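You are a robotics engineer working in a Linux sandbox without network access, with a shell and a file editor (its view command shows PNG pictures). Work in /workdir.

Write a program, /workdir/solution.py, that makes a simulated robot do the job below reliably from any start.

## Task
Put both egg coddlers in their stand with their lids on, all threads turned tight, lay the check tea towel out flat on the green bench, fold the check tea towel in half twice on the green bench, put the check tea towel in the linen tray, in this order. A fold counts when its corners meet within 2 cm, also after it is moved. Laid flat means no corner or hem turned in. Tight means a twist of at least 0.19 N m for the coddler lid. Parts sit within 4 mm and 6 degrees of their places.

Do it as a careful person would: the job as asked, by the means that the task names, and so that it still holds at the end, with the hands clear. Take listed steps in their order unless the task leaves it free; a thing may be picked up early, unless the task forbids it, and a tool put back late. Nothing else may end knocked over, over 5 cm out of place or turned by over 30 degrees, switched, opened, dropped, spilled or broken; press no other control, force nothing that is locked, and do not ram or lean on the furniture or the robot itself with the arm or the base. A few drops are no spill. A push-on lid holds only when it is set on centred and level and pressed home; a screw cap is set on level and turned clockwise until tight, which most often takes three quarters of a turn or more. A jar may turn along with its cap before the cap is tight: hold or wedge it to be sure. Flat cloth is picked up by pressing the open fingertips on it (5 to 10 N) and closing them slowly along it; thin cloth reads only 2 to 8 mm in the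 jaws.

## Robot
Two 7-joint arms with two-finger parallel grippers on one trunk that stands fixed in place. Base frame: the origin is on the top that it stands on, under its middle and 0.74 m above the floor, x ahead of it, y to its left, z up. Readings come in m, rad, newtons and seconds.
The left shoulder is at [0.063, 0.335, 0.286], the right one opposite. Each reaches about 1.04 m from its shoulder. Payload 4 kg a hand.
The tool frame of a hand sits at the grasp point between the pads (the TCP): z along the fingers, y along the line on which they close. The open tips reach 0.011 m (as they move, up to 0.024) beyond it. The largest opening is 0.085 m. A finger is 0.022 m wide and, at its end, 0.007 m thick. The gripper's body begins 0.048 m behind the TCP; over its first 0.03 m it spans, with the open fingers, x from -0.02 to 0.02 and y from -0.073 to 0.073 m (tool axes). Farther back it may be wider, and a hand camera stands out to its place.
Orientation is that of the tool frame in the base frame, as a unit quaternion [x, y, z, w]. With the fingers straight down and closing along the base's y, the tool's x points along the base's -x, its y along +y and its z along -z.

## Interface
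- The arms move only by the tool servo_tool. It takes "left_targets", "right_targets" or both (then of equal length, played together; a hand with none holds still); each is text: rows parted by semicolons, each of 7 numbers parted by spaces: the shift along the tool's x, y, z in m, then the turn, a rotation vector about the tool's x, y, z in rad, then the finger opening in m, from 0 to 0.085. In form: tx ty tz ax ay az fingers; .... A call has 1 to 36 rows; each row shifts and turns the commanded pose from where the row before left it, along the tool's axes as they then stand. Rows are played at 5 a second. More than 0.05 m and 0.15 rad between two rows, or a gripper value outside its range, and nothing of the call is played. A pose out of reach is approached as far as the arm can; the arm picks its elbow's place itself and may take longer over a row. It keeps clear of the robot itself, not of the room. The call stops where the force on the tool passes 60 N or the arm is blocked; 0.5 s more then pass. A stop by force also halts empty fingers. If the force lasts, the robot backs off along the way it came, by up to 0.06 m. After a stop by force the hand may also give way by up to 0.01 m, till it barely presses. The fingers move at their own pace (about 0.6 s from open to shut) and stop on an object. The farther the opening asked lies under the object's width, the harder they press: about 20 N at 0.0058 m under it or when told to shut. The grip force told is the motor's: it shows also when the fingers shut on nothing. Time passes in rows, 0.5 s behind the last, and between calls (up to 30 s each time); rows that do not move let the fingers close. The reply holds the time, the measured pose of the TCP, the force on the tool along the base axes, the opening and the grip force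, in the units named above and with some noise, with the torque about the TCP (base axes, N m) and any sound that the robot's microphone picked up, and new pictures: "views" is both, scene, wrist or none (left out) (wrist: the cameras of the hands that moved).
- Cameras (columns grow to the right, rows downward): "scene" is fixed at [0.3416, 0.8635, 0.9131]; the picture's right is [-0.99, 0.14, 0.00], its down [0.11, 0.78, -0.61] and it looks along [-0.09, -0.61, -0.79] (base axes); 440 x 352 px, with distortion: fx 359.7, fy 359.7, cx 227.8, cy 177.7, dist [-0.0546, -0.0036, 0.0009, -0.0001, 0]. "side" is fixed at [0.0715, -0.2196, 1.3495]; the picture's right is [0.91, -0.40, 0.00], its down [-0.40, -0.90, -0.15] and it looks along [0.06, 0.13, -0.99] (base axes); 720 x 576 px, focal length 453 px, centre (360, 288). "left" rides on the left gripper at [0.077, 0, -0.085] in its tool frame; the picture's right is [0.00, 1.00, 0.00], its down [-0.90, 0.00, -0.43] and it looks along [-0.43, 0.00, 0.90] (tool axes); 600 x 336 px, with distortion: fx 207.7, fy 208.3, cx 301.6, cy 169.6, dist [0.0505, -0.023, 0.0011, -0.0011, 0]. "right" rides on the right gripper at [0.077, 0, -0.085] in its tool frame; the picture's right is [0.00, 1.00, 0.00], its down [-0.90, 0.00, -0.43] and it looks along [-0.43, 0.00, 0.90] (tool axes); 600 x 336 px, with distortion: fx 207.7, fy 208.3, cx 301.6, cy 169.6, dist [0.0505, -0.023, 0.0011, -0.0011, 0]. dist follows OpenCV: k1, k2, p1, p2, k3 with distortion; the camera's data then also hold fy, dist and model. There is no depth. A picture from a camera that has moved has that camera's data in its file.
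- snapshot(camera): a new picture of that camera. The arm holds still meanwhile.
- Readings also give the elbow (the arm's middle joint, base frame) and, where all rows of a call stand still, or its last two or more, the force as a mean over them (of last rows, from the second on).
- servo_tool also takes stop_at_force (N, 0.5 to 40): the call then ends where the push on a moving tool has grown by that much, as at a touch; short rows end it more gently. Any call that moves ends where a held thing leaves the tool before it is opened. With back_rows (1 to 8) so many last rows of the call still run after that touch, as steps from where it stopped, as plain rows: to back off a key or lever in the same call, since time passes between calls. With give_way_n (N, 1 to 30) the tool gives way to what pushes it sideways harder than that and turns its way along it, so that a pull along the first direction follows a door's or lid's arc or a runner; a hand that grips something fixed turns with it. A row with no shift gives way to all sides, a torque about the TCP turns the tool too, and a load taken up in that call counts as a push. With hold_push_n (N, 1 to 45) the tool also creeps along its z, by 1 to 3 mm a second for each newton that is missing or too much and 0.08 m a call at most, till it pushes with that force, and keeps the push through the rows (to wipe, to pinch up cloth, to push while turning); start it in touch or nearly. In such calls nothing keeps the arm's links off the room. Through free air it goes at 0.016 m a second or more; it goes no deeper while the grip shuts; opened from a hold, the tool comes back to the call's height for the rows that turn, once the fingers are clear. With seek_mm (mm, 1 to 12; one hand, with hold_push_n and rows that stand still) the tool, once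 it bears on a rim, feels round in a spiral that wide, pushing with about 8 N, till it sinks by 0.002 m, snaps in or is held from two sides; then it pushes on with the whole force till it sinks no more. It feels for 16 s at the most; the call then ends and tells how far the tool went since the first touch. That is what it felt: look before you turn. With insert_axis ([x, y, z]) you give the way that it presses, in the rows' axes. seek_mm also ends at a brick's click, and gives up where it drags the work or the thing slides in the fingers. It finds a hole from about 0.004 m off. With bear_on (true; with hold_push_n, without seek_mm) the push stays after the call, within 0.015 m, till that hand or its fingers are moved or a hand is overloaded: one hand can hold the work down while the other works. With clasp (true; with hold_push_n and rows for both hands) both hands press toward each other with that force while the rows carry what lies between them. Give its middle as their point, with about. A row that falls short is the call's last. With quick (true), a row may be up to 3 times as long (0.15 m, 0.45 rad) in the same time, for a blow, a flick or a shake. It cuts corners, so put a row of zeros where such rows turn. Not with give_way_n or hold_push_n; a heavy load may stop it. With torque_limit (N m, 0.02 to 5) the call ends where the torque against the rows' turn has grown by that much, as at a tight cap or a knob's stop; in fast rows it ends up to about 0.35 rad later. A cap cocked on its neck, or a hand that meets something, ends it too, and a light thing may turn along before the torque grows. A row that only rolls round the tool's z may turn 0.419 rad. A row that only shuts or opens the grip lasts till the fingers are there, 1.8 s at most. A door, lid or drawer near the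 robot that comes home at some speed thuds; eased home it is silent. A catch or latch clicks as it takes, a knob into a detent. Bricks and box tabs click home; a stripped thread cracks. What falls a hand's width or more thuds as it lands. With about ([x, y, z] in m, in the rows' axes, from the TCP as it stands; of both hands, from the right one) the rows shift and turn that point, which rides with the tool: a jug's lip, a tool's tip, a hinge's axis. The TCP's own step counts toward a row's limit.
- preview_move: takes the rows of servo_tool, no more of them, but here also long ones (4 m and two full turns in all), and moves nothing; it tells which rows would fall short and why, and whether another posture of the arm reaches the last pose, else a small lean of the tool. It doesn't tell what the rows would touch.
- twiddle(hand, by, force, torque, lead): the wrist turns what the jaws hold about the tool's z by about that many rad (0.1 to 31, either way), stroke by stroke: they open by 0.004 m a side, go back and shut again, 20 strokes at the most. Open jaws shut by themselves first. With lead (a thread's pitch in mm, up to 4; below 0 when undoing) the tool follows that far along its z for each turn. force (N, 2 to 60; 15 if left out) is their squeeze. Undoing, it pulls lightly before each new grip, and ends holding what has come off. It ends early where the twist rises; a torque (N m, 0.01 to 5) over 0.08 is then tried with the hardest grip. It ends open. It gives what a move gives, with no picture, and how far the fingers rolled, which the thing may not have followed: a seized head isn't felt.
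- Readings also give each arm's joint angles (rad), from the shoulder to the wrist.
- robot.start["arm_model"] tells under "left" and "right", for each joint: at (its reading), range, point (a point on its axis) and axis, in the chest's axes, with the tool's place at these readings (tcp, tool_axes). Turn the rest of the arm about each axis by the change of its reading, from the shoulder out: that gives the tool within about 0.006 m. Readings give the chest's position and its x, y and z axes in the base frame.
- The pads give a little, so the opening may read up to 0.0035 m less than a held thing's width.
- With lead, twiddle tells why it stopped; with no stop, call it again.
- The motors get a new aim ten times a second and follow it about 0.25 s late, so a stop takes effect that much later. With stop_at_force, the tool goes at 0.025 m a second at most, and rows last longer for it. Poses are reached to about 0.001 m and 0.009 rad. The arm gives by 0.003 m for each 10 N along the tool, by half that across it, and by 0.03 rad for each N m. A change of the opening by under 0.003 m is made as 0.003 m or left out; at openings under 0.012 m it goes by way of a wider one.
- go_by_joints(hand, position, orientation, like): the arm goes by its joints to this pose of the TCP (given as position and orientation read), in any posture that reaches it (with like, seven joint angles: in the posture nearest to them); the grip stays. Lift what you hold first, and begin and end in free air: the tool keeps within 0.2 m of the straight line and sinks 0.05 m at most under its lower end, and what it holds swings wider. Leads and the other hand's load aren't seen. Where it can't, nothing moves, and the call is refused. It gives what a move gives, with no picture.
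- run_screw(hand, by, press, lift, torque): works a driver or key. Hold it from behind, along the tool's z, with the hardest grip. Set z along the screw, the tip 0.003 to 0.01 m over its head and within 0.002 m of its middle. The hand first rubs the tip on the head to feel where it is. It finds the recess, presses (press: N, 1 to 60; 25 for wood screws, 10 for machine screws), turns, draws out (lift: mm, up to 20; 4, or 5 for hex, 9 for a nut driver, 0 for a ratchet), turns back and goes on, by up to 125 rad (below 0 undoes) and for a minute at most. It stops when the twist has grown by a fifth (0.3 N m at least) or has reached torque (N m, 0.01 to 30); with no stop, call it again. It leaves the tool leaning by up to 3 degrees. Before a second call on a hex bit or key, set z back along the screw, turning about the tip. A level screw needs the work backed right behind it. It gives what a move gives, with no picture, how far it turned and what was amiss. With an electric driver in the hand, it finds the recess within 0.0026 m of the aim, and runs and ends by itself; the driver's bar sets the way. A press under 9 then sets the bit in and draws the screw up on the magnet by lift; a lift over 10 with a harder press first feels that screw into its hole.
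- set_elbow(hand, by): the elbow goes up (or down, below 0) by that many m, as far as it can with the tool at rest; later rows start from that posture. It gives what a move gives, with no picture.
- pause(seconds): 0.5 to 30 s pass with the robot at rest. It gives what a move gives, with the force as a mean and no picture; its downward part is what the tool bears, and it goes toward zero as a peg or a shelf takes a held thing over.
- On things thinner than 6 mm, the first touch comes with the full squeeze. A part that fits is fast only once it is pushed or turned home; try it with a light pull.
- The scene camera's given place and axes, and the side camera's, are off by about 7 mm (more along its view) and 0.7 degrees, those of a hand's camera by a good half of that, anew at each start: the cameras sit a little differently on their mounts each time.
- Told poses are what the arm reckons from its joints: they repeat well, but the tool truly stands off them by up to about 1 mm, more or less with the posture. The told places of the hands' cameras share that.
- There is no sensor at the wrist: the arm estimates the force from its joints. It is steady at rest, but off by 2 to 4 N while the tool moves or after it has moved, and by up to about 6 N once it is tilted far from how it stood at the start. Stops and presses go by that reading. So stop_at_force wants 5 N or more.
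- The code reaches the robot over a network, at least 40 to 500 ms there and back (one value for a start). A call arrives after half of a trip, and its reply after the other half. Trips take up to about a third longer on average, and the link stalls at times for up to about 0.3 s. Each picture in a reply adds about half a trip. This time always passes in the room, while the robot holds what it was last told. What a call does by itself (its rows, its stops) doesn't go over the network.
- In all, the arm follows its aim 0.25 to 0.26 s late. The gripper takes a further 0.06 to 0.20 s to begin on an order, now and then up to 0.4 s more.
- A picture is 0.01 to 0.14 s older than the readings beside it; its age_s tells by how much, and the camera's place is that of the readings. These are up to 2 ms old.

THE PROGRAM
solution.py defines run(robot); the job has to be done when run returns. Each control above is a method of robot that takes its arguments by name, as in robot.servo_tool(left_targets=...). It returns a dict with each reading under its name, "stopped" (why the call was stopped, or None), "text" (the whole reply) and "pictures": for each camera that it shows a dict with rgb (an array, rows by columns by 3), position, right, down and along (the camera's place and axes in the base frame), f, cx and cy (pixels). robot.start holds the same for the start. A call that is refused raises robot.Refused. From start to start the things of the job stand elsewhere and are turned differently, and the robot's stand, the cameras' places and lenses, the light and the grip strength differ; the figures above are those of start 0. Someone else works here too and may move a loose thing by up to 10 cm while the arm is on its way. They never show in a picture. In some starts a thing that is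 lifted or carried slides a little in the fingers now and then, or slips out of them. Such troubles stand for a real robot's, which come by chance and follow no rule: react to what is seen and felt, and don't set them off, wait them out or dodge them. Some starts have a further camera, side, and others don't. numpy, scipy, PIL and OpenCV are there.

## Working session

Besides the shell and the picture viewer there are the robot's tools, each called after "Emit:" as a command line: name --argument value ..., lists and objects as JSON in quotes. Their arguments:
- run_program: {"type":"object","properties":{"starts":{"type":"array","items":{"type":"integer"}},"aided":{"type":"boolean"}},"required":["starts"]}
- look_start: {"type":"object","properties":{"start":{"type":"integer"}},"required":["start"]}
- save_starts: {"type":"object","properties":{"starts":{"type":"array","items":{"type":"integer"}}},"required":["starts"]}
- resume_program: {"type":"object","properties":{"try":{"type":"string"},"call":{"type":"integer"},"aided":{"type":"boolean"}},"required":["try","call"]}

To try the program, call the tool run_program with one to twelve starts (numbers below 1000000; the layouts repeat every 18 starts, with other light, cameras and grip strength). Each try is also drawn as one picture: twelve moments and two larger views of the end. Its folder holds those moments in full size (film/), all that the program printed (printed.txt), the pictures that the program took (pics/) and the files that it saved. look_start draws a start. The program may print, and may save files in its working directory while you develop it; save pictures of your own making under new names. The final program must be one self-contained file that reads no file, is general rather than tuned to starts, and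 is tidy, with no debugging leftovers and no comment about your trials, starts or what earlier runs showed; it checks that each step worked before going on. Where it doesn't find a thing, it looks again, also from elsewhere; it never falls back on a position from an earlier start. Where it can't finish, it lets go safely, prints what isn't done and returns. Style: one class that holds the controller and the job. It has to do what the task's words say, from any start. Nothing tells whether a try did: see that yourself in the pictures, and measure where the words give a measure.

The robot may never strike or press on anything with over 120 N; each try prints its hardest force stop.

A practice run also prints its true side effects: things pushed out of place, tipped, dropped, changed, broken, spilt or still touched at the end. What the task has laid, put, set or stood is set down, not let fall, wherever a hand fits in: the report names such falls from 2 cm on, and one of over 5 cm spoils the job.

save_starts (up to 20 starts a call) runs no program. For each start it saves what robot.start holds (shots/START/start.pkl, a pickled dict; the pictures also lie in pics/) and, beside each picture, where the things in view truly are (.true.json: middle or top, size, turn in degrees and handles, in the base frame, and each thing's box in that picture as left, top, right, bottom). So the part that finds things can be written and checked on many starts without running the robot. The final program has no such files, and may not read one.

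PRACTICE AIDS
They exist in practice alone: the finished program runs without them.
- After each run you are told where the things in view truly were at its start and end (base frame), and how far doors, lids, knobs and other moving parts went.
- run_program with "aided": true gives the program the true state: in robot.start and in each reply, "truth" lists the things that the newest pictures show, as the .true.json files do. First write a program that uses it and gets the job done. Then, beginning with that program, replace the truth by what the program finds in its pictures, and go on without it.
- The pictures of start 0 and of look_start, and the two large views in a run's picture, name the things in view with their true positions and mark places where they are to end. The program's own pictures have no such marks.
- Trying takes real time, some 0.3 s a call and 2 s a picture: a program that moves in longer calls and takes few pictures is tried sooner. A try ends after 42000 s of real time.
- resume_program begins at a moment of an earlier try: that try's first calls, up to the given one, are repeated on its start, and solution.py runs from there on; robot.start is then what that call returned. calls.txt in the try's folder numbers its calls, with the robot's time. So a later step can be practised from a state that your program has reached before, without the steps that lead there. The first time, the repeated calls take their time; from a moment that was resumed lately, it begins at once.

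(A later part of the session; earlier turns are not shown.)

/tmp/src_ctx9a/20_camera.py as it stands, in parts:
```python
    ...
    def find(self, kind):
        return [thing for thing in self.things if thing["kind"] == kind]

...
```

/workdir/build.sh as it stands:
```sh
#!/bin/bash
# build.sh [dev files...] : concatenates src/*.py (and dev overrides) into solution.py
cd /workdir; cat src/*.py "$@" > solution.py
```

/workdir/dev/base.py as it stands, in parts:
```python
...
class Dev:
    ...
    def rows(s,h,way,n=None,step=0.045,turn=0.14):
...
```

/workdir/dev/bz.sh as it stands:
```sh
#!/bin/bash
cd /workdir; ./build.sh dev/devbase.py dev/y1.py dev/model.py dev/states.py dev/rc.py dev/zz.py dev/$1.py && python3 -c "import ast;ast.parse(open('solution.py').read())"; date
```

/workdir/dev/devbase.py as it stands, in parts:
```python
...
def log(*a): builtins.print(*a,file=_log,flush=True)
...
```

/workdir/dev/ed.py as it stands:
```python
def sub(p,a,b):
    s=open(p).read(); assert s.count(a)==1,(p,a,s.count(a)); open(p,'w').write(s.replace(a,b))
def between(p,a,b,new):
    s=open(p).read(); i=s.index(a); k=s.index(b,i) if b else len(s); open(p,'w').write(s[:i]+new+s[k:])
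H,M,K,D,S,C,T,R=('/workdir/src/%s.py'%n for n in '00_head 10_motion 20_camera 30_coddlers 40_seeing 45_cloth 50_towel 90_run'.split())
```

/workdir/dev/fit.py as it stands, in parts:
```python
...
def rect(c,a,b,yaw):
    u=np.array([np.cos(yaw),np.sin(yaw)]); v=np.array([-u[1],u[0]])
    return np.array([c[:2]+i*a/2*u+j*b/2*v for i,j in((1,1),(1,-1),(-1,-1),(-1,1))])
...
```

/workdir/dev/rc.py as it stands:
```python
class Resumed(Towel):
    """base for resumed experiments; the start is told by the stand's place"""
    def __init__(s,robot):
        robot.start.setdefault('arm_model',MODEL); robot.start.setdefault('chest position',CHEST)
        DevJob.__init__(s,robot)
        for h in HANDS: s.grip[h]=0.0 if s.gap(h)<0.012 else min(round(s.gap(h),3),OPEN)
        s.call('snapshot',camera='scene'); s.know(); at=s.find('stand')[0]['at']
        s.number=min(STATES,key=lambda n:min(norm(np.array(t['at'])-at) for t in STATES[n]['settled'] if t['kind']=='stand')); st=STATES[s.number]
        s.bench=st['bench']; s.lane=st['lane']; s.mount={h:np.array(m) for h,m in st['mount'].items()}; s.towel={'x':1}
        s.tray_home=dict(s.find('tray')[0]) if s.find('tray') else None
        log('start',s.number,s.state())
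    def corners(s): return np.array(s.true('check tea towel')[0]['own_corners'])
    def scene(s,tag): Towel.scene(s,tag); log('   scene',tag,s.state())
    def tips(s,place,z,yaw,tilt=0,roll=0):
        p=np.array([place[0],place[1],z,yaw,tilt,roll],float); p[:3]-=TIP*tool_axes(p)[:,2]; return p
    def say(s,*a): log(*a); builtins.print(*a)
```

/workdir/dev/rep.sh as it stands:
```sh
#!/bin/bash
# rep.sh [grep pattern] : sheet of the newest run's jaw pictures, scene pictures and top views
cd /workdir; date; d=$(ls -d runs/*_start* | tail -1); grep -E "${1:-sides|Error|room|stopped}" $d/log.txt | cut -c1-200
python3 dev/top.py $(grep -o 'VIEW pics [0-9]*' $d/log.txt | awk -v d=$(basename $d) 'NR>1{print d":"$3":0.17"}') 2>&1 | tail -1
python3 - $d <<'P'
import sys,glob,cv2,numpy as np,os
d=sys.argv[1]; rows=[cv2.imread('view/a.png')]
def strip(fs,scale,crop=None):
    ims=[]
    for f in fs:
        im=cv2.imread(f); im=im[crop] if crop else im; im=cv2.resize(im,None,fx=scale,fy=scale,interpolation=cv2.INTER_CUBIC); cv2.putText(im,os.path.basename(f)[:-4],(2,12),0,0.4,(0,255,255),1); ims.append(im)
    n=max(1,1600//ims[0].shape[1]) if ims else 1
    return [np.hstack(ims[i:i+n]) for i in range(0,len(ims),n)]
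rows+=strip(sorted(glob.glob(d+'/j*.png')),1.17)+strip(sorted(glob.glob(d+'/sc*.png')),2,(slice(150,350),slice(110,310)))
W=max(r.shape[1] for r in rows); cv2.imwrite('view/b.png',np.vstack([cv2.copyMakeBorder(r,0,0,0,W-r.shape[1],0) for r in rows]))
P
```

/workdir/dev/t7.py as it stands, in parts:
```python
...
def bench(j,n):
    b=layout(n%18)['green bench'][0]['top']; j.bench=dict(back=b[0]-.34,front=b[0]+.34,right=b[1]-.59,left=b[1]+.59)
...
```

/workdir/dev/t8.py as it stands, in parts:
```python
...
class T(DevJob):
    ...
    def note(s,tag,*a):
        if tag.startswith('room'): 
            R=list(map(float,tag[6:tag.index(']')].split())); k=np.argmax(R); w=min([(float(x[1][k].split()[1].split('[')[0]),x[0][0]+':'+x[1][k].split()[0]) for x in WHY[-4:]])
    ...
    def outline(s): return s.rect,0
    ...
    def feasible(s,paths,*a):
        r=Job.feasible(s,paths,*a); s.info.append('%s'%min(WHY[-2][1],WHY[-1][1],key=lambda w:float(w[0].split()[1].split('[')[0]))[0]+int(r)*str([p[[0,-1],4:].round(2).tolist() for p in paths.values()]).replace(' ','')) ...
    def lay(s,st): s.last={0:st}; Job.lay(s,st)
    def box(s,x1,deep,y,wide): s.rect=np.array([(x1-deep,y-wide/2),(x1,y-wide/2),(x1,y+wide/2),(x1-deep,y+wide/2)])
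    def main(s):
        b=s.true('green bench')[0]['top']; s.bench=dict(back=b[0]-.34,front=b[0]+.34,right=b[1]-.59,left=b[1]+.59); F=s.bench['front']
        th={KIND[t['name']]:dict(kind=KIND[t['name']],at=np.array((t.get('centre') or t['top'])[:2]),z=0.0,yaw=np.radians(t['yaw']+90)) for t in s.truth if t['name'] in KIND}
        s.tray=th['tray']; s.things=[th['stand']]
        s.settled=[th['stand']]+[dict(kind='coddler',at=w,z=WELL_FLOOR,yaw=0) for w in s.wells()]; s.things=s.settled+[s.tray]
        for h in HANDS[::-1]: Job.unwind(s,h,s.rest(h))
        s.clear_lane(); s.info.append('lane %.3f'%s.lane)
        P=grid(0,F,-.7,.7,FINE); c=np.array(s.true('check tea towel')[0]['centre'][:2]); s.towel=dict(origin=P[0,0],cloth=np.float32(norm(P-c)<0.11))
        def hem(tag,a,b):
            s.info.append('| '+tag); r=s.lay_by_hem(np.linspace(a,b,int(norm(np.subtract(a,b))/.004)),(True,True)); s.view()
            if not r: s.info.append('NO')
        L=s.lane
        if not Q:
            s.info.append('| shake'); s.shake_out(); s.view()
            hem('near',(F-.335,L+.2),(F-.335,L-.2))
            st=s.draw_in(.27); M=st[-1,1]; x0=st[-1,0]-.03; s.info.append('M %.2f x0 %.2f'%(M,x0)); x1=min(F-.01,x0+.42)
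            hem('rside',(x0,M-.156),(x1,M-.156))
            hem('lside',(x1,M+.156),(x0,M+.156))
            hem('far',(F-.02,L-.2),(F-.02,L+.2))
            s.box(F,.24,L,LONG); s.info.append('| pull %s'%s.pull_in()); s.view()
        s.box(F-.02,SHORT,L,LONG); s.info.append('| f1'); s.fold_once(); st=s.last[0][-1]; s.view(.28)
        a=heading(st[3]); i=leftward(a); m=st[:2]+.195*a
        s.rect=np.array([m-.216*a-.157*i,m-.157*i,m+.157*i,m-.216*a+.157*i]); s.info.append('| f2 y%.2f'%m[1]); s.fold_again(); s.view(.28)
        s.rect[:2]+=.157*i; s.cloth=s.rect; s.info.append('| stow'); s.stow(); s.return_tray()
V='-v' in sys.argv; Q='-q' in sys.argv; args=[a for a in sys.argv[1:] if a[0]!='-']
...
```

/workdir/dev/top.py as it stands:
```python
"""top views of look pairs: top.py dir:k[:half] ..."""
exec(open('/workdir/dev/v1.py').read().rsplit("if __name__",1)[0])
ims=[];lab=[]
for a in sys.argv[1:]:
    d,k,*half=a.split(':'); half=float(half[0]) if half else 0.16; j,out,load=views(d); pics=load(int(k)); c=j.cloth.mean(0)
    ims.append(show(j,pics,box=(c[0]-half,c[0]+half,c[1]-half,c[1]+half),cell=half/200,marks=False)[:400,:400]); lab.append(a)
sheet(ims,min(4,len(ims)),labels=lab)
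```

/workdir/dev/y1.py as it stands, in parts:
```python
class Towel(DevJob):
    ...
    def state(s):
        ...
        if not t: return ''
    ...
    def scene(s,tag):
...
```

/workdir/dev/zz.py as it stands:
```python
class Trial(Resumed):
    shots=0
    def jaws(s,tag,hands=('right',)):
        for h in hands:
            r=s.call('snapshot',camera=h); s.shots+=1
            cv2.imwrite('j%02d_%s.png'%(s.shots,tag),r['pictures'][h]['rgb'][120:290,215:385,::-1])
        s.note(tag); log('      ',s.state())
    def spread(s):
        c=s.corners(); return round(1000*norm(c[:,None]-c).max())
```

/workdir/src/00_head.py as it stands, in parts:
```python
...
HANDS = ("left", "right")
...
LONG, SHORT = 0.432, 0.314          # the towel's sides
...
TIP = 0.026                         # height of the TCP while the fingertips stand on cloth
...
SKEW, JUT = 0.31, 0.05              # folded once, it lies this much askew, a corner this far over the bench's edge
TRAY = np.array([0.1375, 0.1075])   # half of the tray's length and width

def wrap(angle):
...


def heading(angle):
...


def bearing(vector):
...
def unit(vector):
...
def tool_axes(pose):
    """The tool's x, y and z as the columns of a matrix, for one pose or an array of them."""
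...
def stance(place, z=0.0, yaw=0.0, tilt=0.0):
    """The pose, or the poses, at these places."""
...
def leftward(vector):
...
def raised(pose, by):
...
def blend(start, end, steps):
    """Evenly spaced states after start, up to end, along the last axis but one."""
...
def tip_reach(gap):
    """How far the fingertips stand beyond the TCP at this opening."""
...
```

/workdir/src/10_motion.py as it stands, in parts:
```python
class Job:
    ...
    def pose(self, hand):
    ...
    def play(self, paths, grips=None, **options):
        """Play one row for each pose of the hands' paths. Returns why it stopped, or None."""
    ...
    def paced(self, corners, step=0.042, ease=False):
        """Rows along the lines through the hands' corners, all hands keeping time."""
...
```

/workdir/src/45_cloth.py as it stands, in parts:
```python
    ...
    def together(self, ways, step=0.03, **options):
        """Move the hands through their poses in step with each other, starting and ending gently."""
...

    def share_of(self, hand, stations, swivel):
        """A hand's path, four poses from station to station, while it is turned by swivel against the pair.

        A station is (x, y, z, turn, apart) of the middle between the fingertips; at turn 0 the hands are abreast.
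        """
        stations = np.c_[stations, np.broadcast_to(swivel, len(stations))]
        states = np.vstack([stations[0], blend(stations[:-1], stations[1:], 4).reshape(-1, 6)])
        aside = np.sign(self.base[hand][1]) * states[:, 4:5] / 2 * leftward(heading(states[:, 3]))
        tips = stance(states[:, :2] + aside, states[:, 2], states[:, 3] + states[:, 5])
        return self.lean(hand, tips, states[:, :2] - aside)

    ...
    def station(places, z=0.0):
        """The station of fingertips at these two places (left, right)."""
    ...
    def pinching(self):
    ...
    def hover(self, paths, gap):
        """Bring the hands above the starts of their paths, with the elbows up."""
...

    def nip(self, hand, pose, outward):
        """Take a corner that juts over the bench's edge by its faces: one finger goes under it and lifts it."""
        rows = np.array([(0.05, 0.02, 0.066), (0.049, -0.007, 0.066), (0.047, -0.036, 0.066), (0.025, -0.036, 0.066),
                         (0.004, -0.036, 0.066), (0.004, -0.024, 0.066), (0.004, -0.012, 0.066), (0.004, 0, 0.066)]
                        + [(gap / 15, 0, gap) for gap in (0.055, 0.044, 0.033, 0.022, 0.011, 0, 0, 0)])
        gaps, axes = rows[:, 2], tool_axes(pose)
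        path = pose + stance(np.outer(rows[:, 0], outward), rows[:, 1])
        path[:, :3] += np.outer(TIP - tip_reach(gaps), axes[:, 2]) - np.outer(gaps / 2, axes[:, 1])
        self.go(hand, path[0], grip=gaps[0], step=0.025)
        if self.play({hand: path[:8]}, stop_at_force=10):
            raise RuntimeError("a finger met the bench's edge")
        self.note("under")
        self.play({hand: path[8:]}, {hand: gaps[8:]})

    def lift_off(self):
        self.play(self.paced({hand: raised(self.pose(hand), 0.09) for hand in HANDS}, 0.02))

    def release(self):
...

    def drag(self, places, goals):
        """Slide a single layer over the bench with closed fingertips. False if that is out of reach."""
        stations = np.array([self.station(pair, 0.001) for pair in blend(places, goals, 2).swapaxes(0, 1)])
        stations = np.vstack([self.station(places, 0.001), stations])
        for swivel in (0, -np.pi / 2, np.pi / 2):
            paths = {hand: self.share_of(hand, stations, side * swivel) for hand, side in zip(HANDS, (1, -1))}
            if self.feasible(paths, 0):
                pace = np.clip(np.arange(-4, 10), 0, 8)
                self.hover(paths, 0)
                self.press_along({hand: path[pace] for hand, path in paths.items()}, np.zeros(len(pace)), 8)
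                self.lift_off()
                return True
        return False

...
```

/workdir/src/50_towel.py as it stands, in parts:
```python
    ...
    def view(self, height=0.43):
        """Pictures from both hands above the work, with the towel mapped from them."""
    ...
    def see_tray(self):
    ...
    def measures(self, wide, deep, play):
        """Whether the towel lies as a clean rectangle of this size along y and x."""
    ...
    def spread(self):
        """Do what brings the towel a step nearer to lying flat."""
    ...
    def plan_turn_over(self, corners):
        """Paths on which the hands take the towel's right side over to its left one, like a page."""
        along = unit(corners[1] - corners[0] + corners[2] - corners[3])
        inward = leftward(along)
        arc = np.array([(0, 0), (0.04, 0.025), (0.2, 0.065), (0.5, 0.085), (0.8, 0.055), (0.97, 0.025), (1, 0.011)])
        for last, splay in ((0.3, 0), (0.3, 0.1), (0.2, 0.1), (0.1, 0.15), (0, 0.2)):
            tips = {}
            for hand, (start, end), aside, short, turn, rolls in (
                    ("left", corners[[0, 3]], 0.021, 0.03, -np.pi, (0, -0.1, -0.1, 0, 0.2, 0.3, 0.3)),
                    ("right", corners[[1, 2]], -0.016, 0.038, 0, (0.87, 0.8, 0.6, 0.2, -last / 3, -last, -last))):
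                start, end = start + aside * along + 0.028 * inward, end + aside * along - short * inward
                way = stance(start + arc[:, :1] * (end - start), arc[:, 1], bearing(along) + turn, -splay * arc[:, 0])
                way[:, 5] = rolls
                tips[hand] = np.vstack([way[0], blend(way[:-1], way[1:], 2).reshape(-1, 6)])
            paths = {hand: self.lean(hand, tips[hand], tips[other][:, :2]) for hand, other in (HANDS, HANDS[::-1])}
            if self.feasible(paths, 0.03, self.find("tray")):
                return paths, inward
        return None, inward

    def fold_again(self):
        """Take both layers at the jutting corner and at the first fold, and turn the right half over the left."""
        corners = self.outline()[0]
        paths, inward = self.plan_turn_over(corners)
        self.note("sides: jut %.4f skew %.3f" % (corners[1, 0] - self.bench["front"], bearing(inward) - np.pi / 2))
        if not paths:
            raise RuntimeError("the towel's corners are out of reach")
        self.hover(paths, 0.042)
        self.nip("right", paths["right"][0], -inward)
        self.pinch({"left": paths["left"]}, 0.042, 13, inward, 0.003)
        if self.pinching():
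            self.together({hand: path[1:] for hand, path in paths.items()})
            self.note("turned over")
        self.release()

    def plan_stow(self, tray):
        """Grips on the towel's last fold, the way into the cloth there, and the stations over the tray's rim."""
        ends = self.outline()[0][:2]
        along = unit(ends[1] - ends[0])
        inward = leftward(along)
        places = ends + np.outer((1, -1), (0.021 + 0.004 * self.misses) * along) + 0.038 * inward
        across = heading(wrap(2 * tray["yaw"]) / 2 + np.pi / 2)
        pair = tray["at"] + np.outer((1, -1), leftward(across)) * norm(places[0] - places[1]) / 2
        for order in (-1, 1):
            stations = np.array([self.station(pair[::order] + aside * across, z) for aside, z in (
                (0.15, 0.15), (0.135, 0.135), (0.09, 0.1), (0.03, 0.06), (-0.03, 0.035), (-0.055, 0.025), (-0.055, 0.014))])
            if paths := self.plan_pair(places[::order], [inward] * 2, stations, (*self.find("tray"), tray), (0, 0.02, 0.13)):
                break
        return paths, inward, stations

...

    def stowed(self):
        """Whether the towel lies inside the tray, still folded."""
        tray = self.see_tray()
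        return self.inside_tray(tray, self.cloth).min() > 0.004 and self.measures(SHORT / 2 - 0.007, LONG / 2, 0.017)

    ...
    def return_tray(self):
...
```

```bash
cd /workdir; dev/rep.sh 'sides|Error|stopped|under|nipped|scooped|turned|VIEW|open|^ ?\[ ?\[? ?0'
```

```text
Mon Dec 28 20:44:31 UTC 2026
start 26 [[537,-237,4],[231,-235,2],[229,179,1],[524,197,1]] open 0.96 top 0.022
[3] 193s VIEW pics 2 [[537,-237,4],[231,-235,2],[229,179,1],[524,197,1]] open 0.96 top 0.022
   sides [ 0.0058  0.0047 -0.0132 -0.0079] stray 0.0123
[9] 212s scooped [ 0.247 -0.028  0.025  0.028 -0.    -0.008] 0.0028 F[-2.  1. 17.] [ 0.52  -0.016  0.026  0.028  0.008  0.004] 0.0032 F[-1. -2. 18.]
       [[543,-218,4],[233,-223,3],[220,168,1],[530,181,1]] open 0.91 top 0.017
       [[430,-192,39],[419,115,44],[423,118,40],[431,-193,39]] open 0.06 top 0.257
   scene hang [[426,-192,39],[418,115,44],[422,118,40],[428,-193,39]] open 0.06 top 0.257
   scene laid [[617,-142,-22],[525,156,1],[527,161,3],[618,-137,-19]] open 0.48 top 0.022
[20] 232s VIEW pics 4 [[617,-142,-23],[525,156,1],[527,161,3],[618,-137,-19]] open 0.5 top 0.009
   sides [0.0008 0.0006 0.0008 0.0006] stray 0.0029
fold1 20 True [[617,-142,-23],[525,156,1],[527,161,3],[618,-137,-19]] open 0.5 top 0.009
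[[ 0.421  -0.2064]
 [ 0.6266 -0.1377]
 [ 0.5278  0.161 ]
 [ 0.3222  0.0923]]
   sides: jut 0.0536 skew 0.323
[23] 246s under [ 0.431 -0.172  0.084 -2.818 -0.002 -0.002] 0.0424 F[-1.  1.  2.] [ 0.601 -0.113  0.043  0.323 -0.004  0.866] 0.0664 F[-2.  2.  1.]
       [[620,-136,25],[525,156,1],[527,161,3],[620,-132,27]] open 0.5 top 0.027
[26] 248s nipped [ 0.431 -0.172  0.084 -2.818 -0.002 -0.002] 0.0424 F[-1.  1.  2.] [ 0.609 -0.136  0.022  0.324  0.002  0.87 ] 0.0028 F[-2.  2.  2.]
       [[618,-134,24],[526,155,1],[528,160,3],[619,-133,24]] open 0.5 top 0.024
[29] 254s scooped [ 0.436 -0.182  0.025 -2.815 -0.003 -0.18 ] 0.0052 F[ 0. -5. 11.] [ 0.609 -0.136  0.022  0.324  0.002  0.87 ] 0.0028 F[-2.  1.  2.]
       [[618,-134,24],[522,149,1],[524,154,3],[619,-133,25]] open 0.49 top 0.025
[30] 259s turned over [ 0.346  0.083  0.033 -2.826 -0.092  0.279] 0.0048 F[-1.  0.  3.] [ 0.523  0.127  0.038  0.319  0.    -0.301] 0.0028 F[-0.  0.  2.]
       [[531,131,41],[522,150,1],[524,155,5],[533,131,39]] open 0.25 top 0.041
[36] 268s VIEW pics 6 [[529,154,9],[522,150,1],[524,155,3],[532,155,4]] open 0.26 top 0.021
   sides [ 0.0101 -0.0018  0.0101 -0.0018] stray 0.0137
fold2 36 False 12 [[529,154,9],[522,150,1],[524,155,3],[532,155,4]] open 0.26 top 0.021
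[39] 270s VIEW pics 8 [[529,154,9],[522,150,1],[524,155,3],[532,155,4]] open 0.26 top 0.021
[49] 288s VIEW pics 10 [[529,154,9],[522,150,1],[524,155,3],[532,155,4]] open 0.26 top 0.021
[52] 290s VIEW pics 12 [[529,154,9],[522,150,1],[524,155,3],[532,155,4]] open 0.26 top 0.021
   sides [ 0.0104 -0.001   0.0104 -0.001 ] stray 0.0146
[56] 300s scooped [0.557 0.032 0.026 0.245 0.011 0.19 ] 0.0132 F[ 1. -3. 19.] [ 0.379 -0.012  0.026  0.247  0.003  0.189] 0.0116 F[ 2. -8. 17.]
       [[544,154,9],[535,155,1],[537,159,3],[544,159,5]] open 0.24 top 0.023
       [[486,-17,25],[483,-36,10],[415,54,1],[414,56,4]] open 0.13 top 0.171
   scene hang [[486,-17,25],[483,-36,9],[414,54,1],[414,56,4]] open 0.13 top 0.171
   scene laid [[488,-106,10],[485,-94,7],[380,-22,1],[375,-24,2]] open 0.3 top 0.056
[67] 316s VIEW pics 14 [[488,-106,10],[485,-94,7],[380,-22,1],[375,-24,2]] open 0.32 top 0.054
[70] 318s VIEW pics 16 [[488,-106,10],[485,-94,7],[380,-22,1],[375,-24,2]] open 0.32 top 0.054
stow False 140 [[488,-106,10],[485,-94,7],[380,-22,1],[375,-24,2]] open 0.32 top 0.054
```

View /workdir/view/b.png

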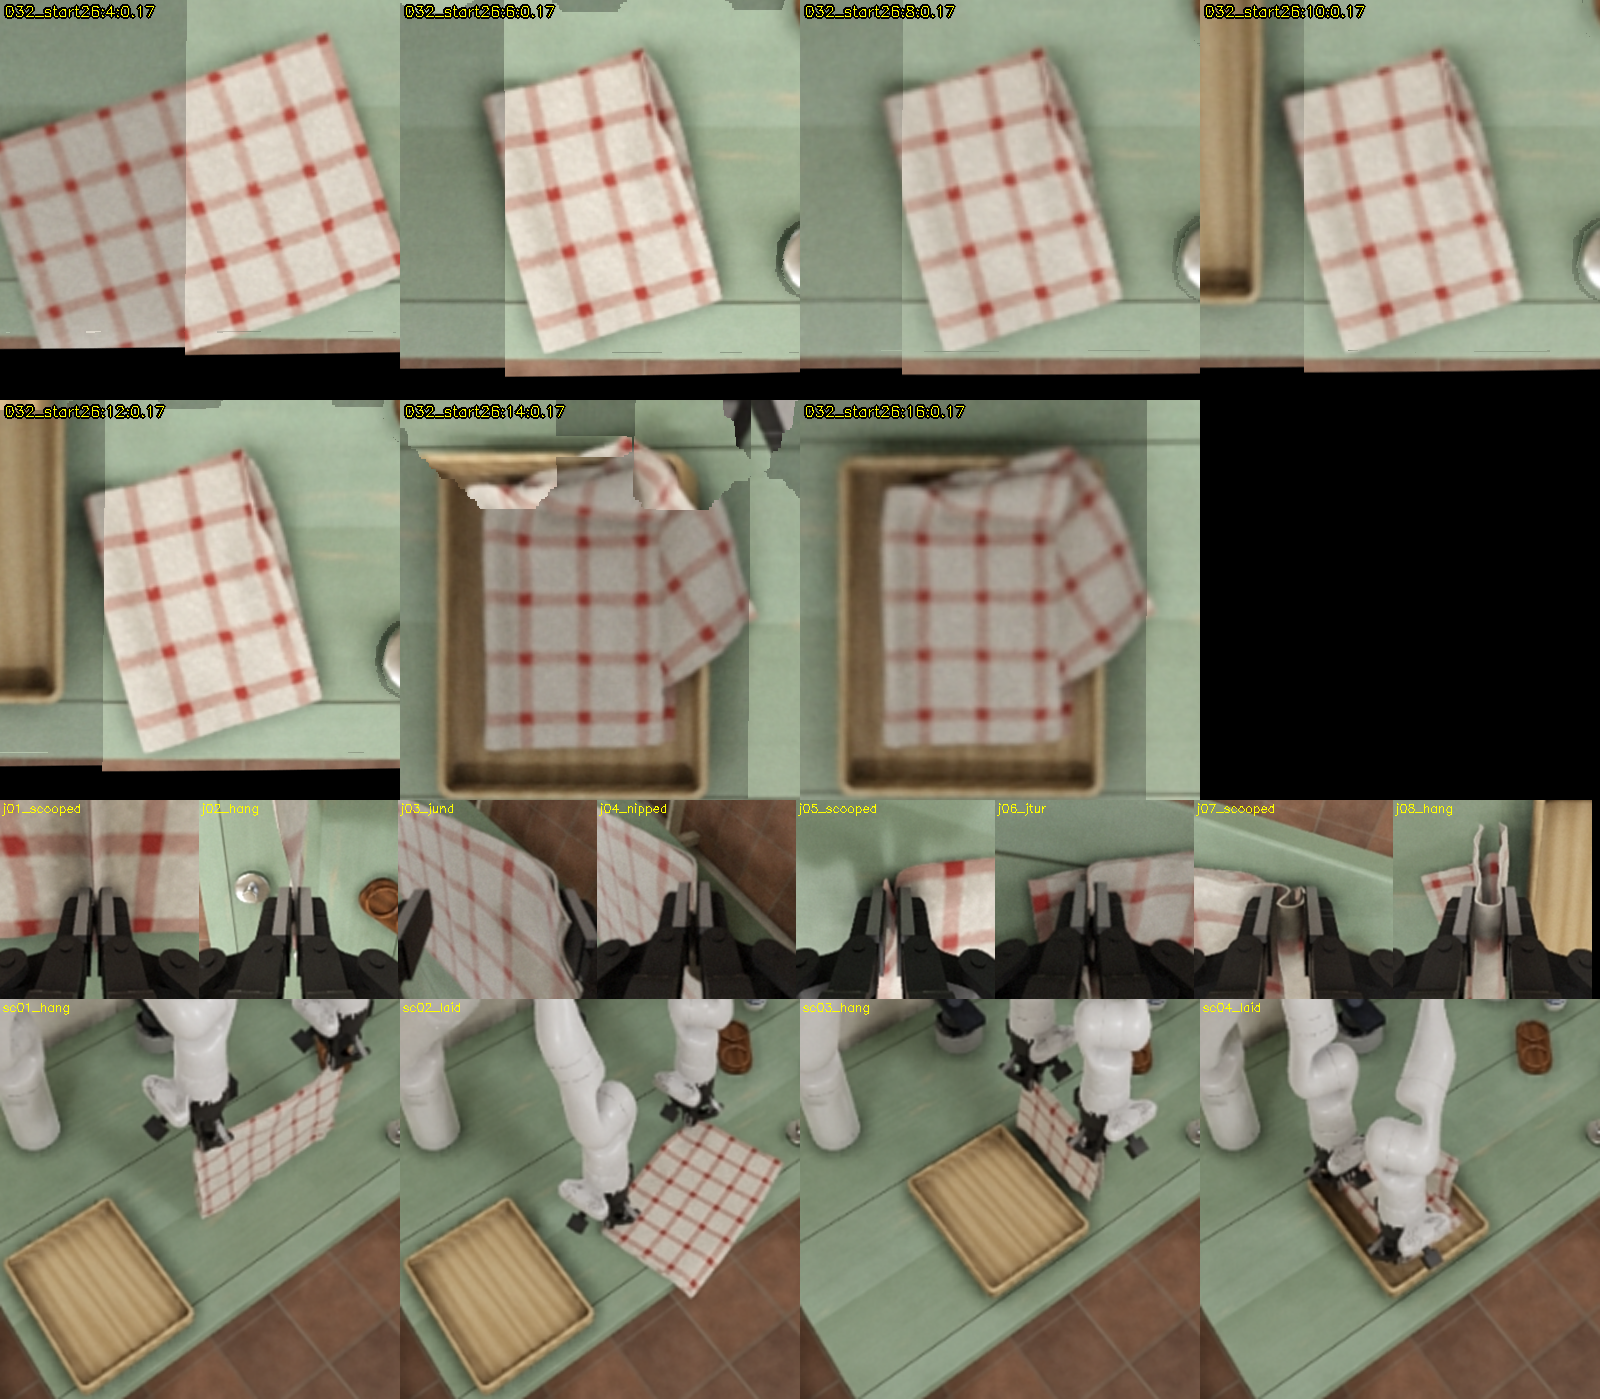

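```bash
cd /workdir
grep -n "" runs/032_start26/calls.txt | sed -n '112,120p' | cut -c1-120
cat > /tmp/e.py <<'E'
exec(open('/workdir/dev/ed.py').read())
sub(H,'''TRAY = np''','''SLANT = 0.87                        # roll of a hand that takes a jutting corner
TRAY = np''')
sub(C,'def share_of(self, hand, stations, swivel):','def share_of(self, hand, stations, swivel, slant=0.0):')
sub(C,'''        stations = np.c_[stations, np.broadcast_to(swivel, len(stations))]
        states = np.vstack([stations[0], blend(stations[:-1], stations[1:], 4).reshape(-1, 6)])
        aside = np.sign(self.base[hand][1]) * states[:, 4:5] / 2 * leftward(heading(states[:, 3]))
        tips = stance(states[:, :2] + aside, states[:, 2], states[:, 3] + states[:, 5])
''','''        stations = np.column_stack([stations, *np.broadcast_arrays(swivel, slant, stations[:, 0])[:2]])
        states, side = np.vstack([stations[0], *blend(stations[:-1], stations[1:], 4)]), np.sign(self.base[hand][1])
        aside = side * states[:, 4:5] / 2 * leftward(heading(states[:, 3]))
        tips = stance(states[:, :2] + aside, states[:, 2], states[:, 3] + states[:, 5])
        tips[:, 5] = -side * states[:, 6]
''')
sub(C,'def nip(self, hand, pose, outward):','def nip(self, hand, pose):')
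sub(C,'''        gaps, axes = rows[:, 2], tool_axes(pose)
        path = pose + stance(np.outer(rows[:, 0], outward), rows[:, 1])
        path[:, :3] += np.outer(TIP - tip_reach(gaps), axes[:, 2]) - np.outer(gaps / 2, axes[:, 1])
''','''        gaps, axes, side = rows[:, 2], tool_axes(pose), np.sign(pose[5])
        path = pose - stance(np.outer(rows[:, 0], side * leftward(heading(pose[3]))), -rows[:, 1])
        path[:, :3] += np.outer(TIP - tip_reach(gaps), axes[:, 2]) - np.outer(gaps / 2, side * axes[:, 1])
''')
sub(C,'''        self.play(self.paced({hand: raised(self.pose(hand), 0.09) for hand in HANDS}, 0.02))
''','''        backs = {hand: self.pose(hand) - np.r_[0.04 * tool_axes(self.pose(hand))[:, 2], 0, 0, 0] for hand in HANDS}
        self.play(self.paced({hand: raised(back, np.array([0, 0.05])) for hand, back in backs.items()}, 0.02))
''')
sub(C,'def drag(self, places, goals):','def drag(self, places, goals, push=8, slow=1):')
sub(C,'''Slide a single layer over''','''Slide the cloth over''')
sub(C,'''for pair in blend(places, goals, 2).swapaxes''','''for pair in blend(places, goals, 2 * slow).swapaxes''')
sub(C,'np.arange(-4, 10), 0, 8)','np.arange(-4, 8 * slow + 2), 0, 8 * slow)')
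sub(C,'np.zeros(len(pace)), 8)','np.zeros(len(pace)), push)')
sub(T,'self.nip("right", paths["right"][0], -inward)','self.nip("right", paths["right"][0])')
sub(T,'(0.87, 0.8, 0.6','(SLANT, 0.8, 0.6')
between(T,'    def plan_stow(','    def stowed(','''    def slide_to_edge(self):
        """Slide the folded towel till its open end juts squarely over the bench's edge."""
        corners = self.outline()[0]
        along = unit(corners[1] - corners[0] + corners[2] - corners[3])
        places = corners[[3, 0]] + (LONG / 2 - 0.062) * along - np.outer((1, -1), 0.02 * leftward(along))
        _, y, _, _, apart = self.station(places)
        return self.drag(places, np.array([(self.bench["front"] - 0.02, y + side * apart / 2) for side in (1, -1)]), 20, 3)

    def plan_stow(self, tray):
        """Paths on which the hands lift the folded towel by its jutting corners and lay it in the tray."""
        corners = self.outline()[0]
        along, yaw = unit(corners[1] - corners[0] + corners[2] - corners[3]), wrap(2 * tray["yaw"]) / 2
        *start, _, turn, apart = self.station(corners[[3, 0]] + (LONG / 2 - 0.014) * along
                                              - np.outer((1, -1), 0.029 * leftward(along)))
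        stations = [(*(start - back * along), z, turn, apart) for back, z in ((0, 0), (0.005, 0.05), (0.05, 0.15), (0.11, 0.245))]
        stations += [(*(tray["at"] + ahead * heading(yaw)), z, yaw, apart) for ahead, z in (
            (-0.135, 0.245), (-0.11, 0.205), (-0.04, 0.16), (0.04, 0.1), (0.085, 0.055), (0.095, 0.022))]
        paths = {hand: self.share_of(hand, np.array(stations), 0, [SLANT] * 2 + [0.6] * 8) for hand in HANDS}
        return paths if self.feasible(paths, 0.01, (*self.find("tray"), tray)) else None

    def stow(self):
        """Take the folded towel by its jutting corners, and lay it in the tray."""
        tray = self.see_tray()
        self.view(0.28)
        paths = self.plan_stow(tray)
        if not paths:
            raise RuntimeError("the tray is out of reach")
        self.hover(paths, 0.03)
        for hand in HANDS:
            self.nip(hand, paths[hand][0])
        if self.pinching():
            self.together({hand: path[1:13] for hand, path in paths.items()})
            self.note("lifted")
            self.together({hand: path[13:] for hand, path in paths.items()})
            self.note("laid")
        self.release()

''')
Y='/workdir/dev/t8.py'
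sub(Y,"s.info.append('| stow'); s.stow(); s.return_tray()","""s.info.append('| edge'); s.slide_to_edge(); s.view(.28)
        y=s.rect[1:3,1].mean()-.02; s.box(F+.042,.216,y,.157); s.info.append('| stow y%.2f'%y); s.stow(); s.return_tray()""")
sub(Y,"+int(r)*str([p[[0,-1],4:].round(2).tolist() for p in paths.values()]).replace(' ',''))",")")
E
python3 /tmp/e.py; ./build.sh dev/devbase.py;  python3 dev/t8.py -q 2>&1 | sed 's/ sim .*| edge//' | cut -c1-220
```

```text
112:112 262.7 s servo_tool
113:113 268.0 s servo_tool
114:114 268.1 s snapshot
115:115 268.3 s snapshot
116:116 270.1 s servo_tool
117:117 270.3 s snapshot
118:118 270.4 s snapshot
119:119 273.2 s servo_tool
120:120 276.4 s servo_tool
0 the tray is out of reach other@12/25 0.010 | stow y0.08 miss@15/37 -0.158
1 ok other@12/25 0.010 | stow y-0.01 bench@0/37 0.016 tray(0.28,-0.39 t0.00)
2 ok other@12/25 0.010 | stow y0.08 bench@0/37 0.016 tray(0.29,-0.33 t0.00)
3 ok other@12/25 0.010 | stow y-0.02 bench@0/37 0.016 tray(0.34,-0.37 t0.00)
4 ok other@12/25 0.010 | stow y0.01 bench@0/37 0.016 tray(0.34,-0.41 t0.00)
5 the tray is out of reach other@12/25 0.010 | stow y0.07 miss@16/37 -0.008
6 the hands find no free way sim 90 cpu 3 tray(0.42,-0.52 t0.00) lane -0.140 | f1 24 | f2 y-0.10 other@12/13 -0.003 elbow@0/13 0.011 X U U X
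7 ok other@12/25 0.010 | stow y0.08 miss@14/37 0.004
8 ok other@12/25 0.010 | stow y0.07 bench@0/37 0.016 tray(0.31,-0.27 t0.00)
9 ok other@12/25 0.010 | stow y0.07 bench@0/37 0.016 tray(0.38,-0.29 t0.00)
10 the tray is out of reach other@12/25 0.010 | stow y0.08 miss@15/37 -0.128
11 ok other@12/25 0.010 | stow y0.08 bench@0/37 0.016 tray(0.37,-0.27 t0.00)
12 ok other@12/25 0.010 | stow y0.02 bench@0/37 0.016 tray(0.34,-0.34 t0.00)
13 ok other@12/25 0.010 | stow y-0.02 bench@0/37 0.016 tray(0.35,-0.33 t0.00)
14 ok other@12/25 0.010 | stow y0.12 miss@16/37 0.010 tray(0.24,-0.10 t0.00)
15 ok other@12/25 0.010 | stow y0.07 bench@0/37 0.016 tray(0.29,-0.41 t0.00)
16 ok other@12/25 0.010 | stow y0.12 miss@16/37 0.010 tray(0.29,-0.18 t0.00)
17 the tray is out of reach other@12/25 0.010 | stow y0.07 miss@13/37 -0.006
```

```bash
cd /workdir; cat > dev/z7.py <<'E'
class Experiment(Trial):
    def note(s,tag,*a):
        Trial.note(s,tag,*a)
        if tag in('under','lifted','laid'): s.jaws('j'+tag[:3],HANDS)
        if tag in('lifted','laid'): s.scene(tag)
    def main(s):
        s.view(0.28); s.slide_to_edge(); s.view(0.28); s.say('edge',s.ncall,s.measures(SHORT/2,LONG/2-.042,.012),s.spread(),s.state())
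        log(s.outline()[0])
        s.stow(); s.view(0.28); s.say('stow',s.stowed(),s.spread(),s.state())
E
dev/bz.sh z7
```

```text
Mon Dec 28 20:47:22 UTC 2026
```

Emit:
resume_program --try "032_start26" --call 115 --aided true

```text
start 26: the program ran to its end; ended at 335 s after 45 calls; force stops 0; side effects: none; picture: runs/033_start26/film.png
truly, at the start (base frame, m): coddler stand middle [0.251, 0.275, 0.01], turned -127.0 degrees; egg coddler middle [0.326, 0.482, 0.029], turned 47.0 degrees; egg coddler middle [0.178, 0.399, 0.029], turned -104.0 degrees; coddler lid middle [0.496, 0.233, 0.018], turned -57.0 degrees; coddler lid middle [0.399, 0.378, 0.018], turned 52.0 degrees; check tea towel middle [0.371, 0.056, 0.017], its own corners [[0.386, 0.178, 0.003], [0.307, 0.142, 0.001], [0.237, 0.003, 0.003], [0.506, -0.045, 0.001]], 31% lying open; green bench top [0.235, 0.05, 0.0], turned 90.0 degrees; dry tray top [0.313, -0.266, 0.006], turned 75.0 degrees; linen tray middle [0.313, -0.266, 0.015], turned 75.0 degrees
truly, at the end (base frame, m): coddler stand middle [0.251, 0.275, 0.01], turned -127.0 degrees; egg coddler middle [0.326, 0.482, 0.029], turned 47.0 degrees; egg coddler middle [0.178, 0.399, 0.029], turned -104.0 degrees; coddler lid middle [0.496, 0.233, 0.018], turned -57.0 degrees; coddler lid middle [0.399, 0.378, 0.018], turned 52.0 degrees; check tea towel middle [0.442, -0.398, 0.012], its own corners [[0.553, -0.345, 0.015], [0.521, -0.342, 0.007], [0.549, -0.339, 0.007], [0.553, -0.337, 0.01]], 25% lying open; green bench top [0.235, 0.05, 0.0], turned 90.0 degrees; dry tray top [0.423, -0.406, 0.006], turned 90.0 degrees
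edge 10 True 15 [[611,132,-20],[597,132,-26],[603,137,-25],[611,134,-24]] open 0.25 top 0.022
stow False 33 [[553,-345,15],[521,-342,7],[549,-339,7],[553,-337,10]] open 0.25 top 0.029
```

```bash
cd /workdir; dev/rep.sh 'sides|Error|stopped|under|lifted|laid|pressed|VIEW|open|^ ?\[ ?\[? ?0'
```

```text
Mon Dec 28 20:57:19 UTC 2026
start 26 [[529,154,9],[522,150,1],[524,155,3],[532,155,4]] open 0.26 top 0.021
[3] 268s VIEW pics 2 [[529,154,9],[522,150,1],[524,155,3],[532,155,4]] open 0.26 top 0.021
[6] 279s pressed [ 0.554  0.124  0.028 -0.    -0.002 -0.156] 0.0000 F[-6.  2. 20.] [0.553 0.01  0.027 0.002 0.006 0.16 ] 0.0000 F[-6. -1. 20.]
[10] 283s VIEW pics 4 [[611,132,-20],[597,132,-26],[603,137,-25],[611,134,-24]] open 0.25 top 0.022
   sides [-0.0045  0.0091 -0.0047  0.005 ] stray 0.0112
edge 10 True 15 [[611,132,-20],[597,132,-26],[603,137,-25],[611,134,-24]] open 0.25 top 0.022
[[ 0.396  -0.0058]
 [ 0.5647 -0.0218]
 [ 0.5705  0.1442]
 [ 0.4016  0.1562]]
[13] 286s VIEW pics 6 [[611,132,-20],[597,132,-26],[603,137,-25],[611,134,-24]] open 0.25 top 0.022
[16] 288s VIEW pics 8 [[611,132,-20],[597,132,-26],[603,137,-25],[611,134,-24]] open 0.25 top 0.022
[20] 300s under [ 0.601  0.107  0.042 -0.006 -0.004 -0.865] 0.0664 F[1. 0. 1.] [ 0.601 -0.012  0.085 -0.011  0.008  0.874] 0.0300 F[-2.  0.  1.]
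       [[614,132,22],[598,119,12],[605,122,14],[616,127,17]] open 0.26 top 0.033
[25] 310s under [ 0.6    0.13   0.023 -0.005  0.003 -0.869] 0.0044 F[ 0. -0.  1.] [ 0.599  0.009  0.042 -0.007  0.001  0.866] 0.0660 F[-1.  1.  1.]
       [[616,134,28],[598,117,10],[604,121,14],[618,135,24]] open 0.25 top 0.033
[29] 315s lifted [ 0.49   0.134  0.272 -0.001 -0.002 -0.599] 0.0044 F[-2. -4.  0.] [ 0.489  0.001  0.272 -0.001  0.002  0.597] 0.0080 F[-2.  4.  1.]
       [[507,136,274],[488,125,256],[493,128,261],[508,138,274]] open 0.08 top 0.278
   scene lifted [[507,136,274],[488,125,256],[493,128,261],[508,138,274]] open 0.09 top 0.278
[34] 325s laid [ 0.516 -0.34   0.047 -0.001  0.004 -0.606] 0.0044 F[-1. -1.  0.] [ 0.515 -0.472  0.047 -0.002 -0.001  0.597] 0.0076 F[-1.  3.  1.]
       [[532,-339,50],[514,-349,32],[519,-346,36],[534,-337,49]] open 0.23 top 0.058
   scene laid [[532,-339,50],[514,-349,32],[519,-347,37],[534,-337,50]] open 0.23 top 0.058
[42] 332s VIEW pics 10 [[553,-345,15],[521,-342,7],[549,-339,7],[553,-337,10]] open 0.25 top 0.029
[45] 334s VIEW pics 12 [[553,-345,15],[521,-342,7],[549,-339,7],[553,-337,10]] open 0.25 top 0.029
   sides [0.0129 0.0155 0.0034 0.0213] stray 0.0157
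stow False 33 [[553,-345,15],[521,-342,7],[549,-339,7],[553,-337,10]] open 0.25 top 0.029
```

View /workdir/view/b.png

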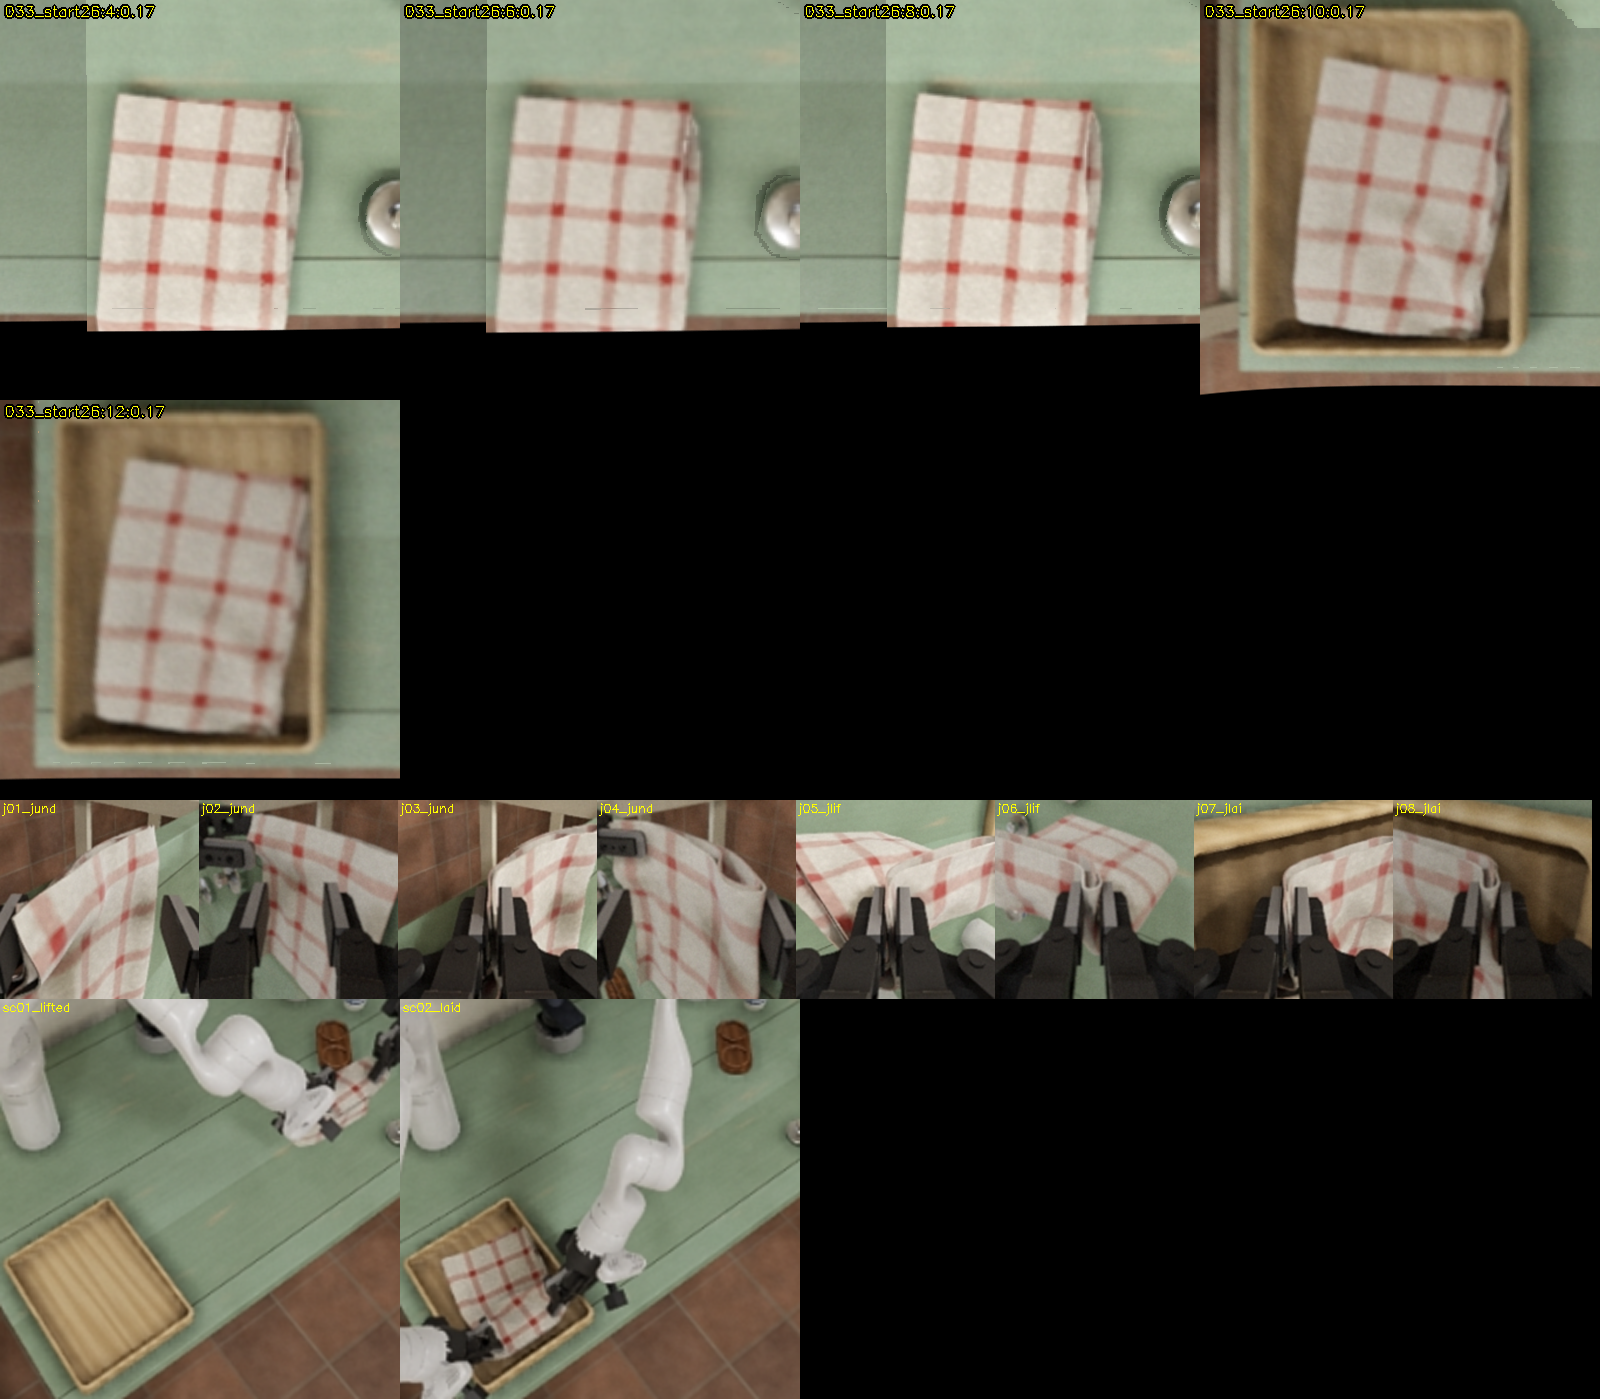

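```bash
cd /workdir
cat > /tmp/e.py <<'E'
exec(open('/workdir/dev/ed.py').read())
between(T,'    def slide_to_edge(','    def stowed(','''    def slide_to_edge(self):
        """Slide the folded towel till its open end juts squarely over the bench's edge."""
        front = self.bench["front"]
        for _ in range(4):
            corners = self.outline()[0]
            near = corners[[3, 0]]
            along = unit(unit(corners[1] - corners[0]) - leftward(unit(near[0] - near[1])))
            self.note("sides: jut %.4f skew %.3f" % (near[:, 0].mean() + LONG / 2 - front, bearing(along)))
            if abs(near[:, 0].mean() + LONG / 2 - front - 0.03) < 0.007 and abs(bearing(along)) < 0.1:
                return corners
            places = near.mean(0) + (LONG / 2 - 0.055) * along + np.outer((0.058, -0.058), leftward(along))
            if not self.drag(places, (front - 0.024, places[:, 1].mean()) + np.outer((1, -1), (0, 0.058)), 20, 3):
                break
            self.view(0.28)
        raise RuntimeError("the folded towel does not go to the bench's edge")

    def plan_stow(self, corners, tray):
        """Paths on which the hands lift the folded towel by its jutting corners and lay it in the tray."""
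        y, apart = corners[1:3, 1].mean(), corners[2, 1] - corners[1, 1] - 0.06
        skew, yaw = bearing(corners[1] - corners[0] + corners[2] - corners[3]), wrap(2 * tray["yaw"]) / 2
        stations = [(self.bench["front"] + ahead, y, z, 0, apart) for ahead, z in (
            (0.018, 0), (0.013, 0.05), (-0.03, 0.15), (-0.09, 0.24))]
        stations += [(*(tray["at"] + ahead * heading(yaw)), z, yaw - skew, apart) for ahead, z in (
            (-0.125, 0.24), (-0.1, 0.205), (-0.04, 0.16), (0.03, 0.1), (0.068, 0.05), (0.077, 0.02))]
        paths = {hand: self.share_of(hand, np.array(stations), side * 0.45, [SLANT] * 2 + [0.6] * 8)
                 for hand, side in zip(HANDS, (-1, 1))}
        return paths if self.feasible(paths, 0.01, (*self.find("tray"), tray)) else None

    def stow(self):
        """Take the folded towel by its jutting corners, and lay it in the tray."""
        corners = self.slide_to_edge()
        paths = self.plan_stow(corners, self.see_tray())
        if not paths:
            raise RuntimeError("the tray is out of reach")
        self.hover(paths, 0.03)
        for hand in HANDS[::-1]:
            self.nip(hand, paths[hand][0])
        if self.pinching():
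            self.together({hand: path[1:13] for hand, path in paths.items()})
            self.note("lifted")
            self.together({hand: path[13:] for hand, path in paths.items()})
            self.note("laid")
        self.release()

''')
E
python3 /tmp/e.py
cat > dev/z7.py <<'E'
class Experiment(Trial):
    def note(s,tag,*a):
        Trial.note(s,tag,*a)
        if tag in('under','lifted','laid'): s.jaws('j'+tag[:3],HANDS)
        if tag in('lifted','laid'): s.scene(tag)
    def main(s):
        s.view(0.28); s.stow(); s.view(0.28); s.say('stow',s.stowed(),s.spread(),s.state())
E
dev/bz.sh z7
```

```text
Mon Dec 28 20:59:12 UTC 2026
```

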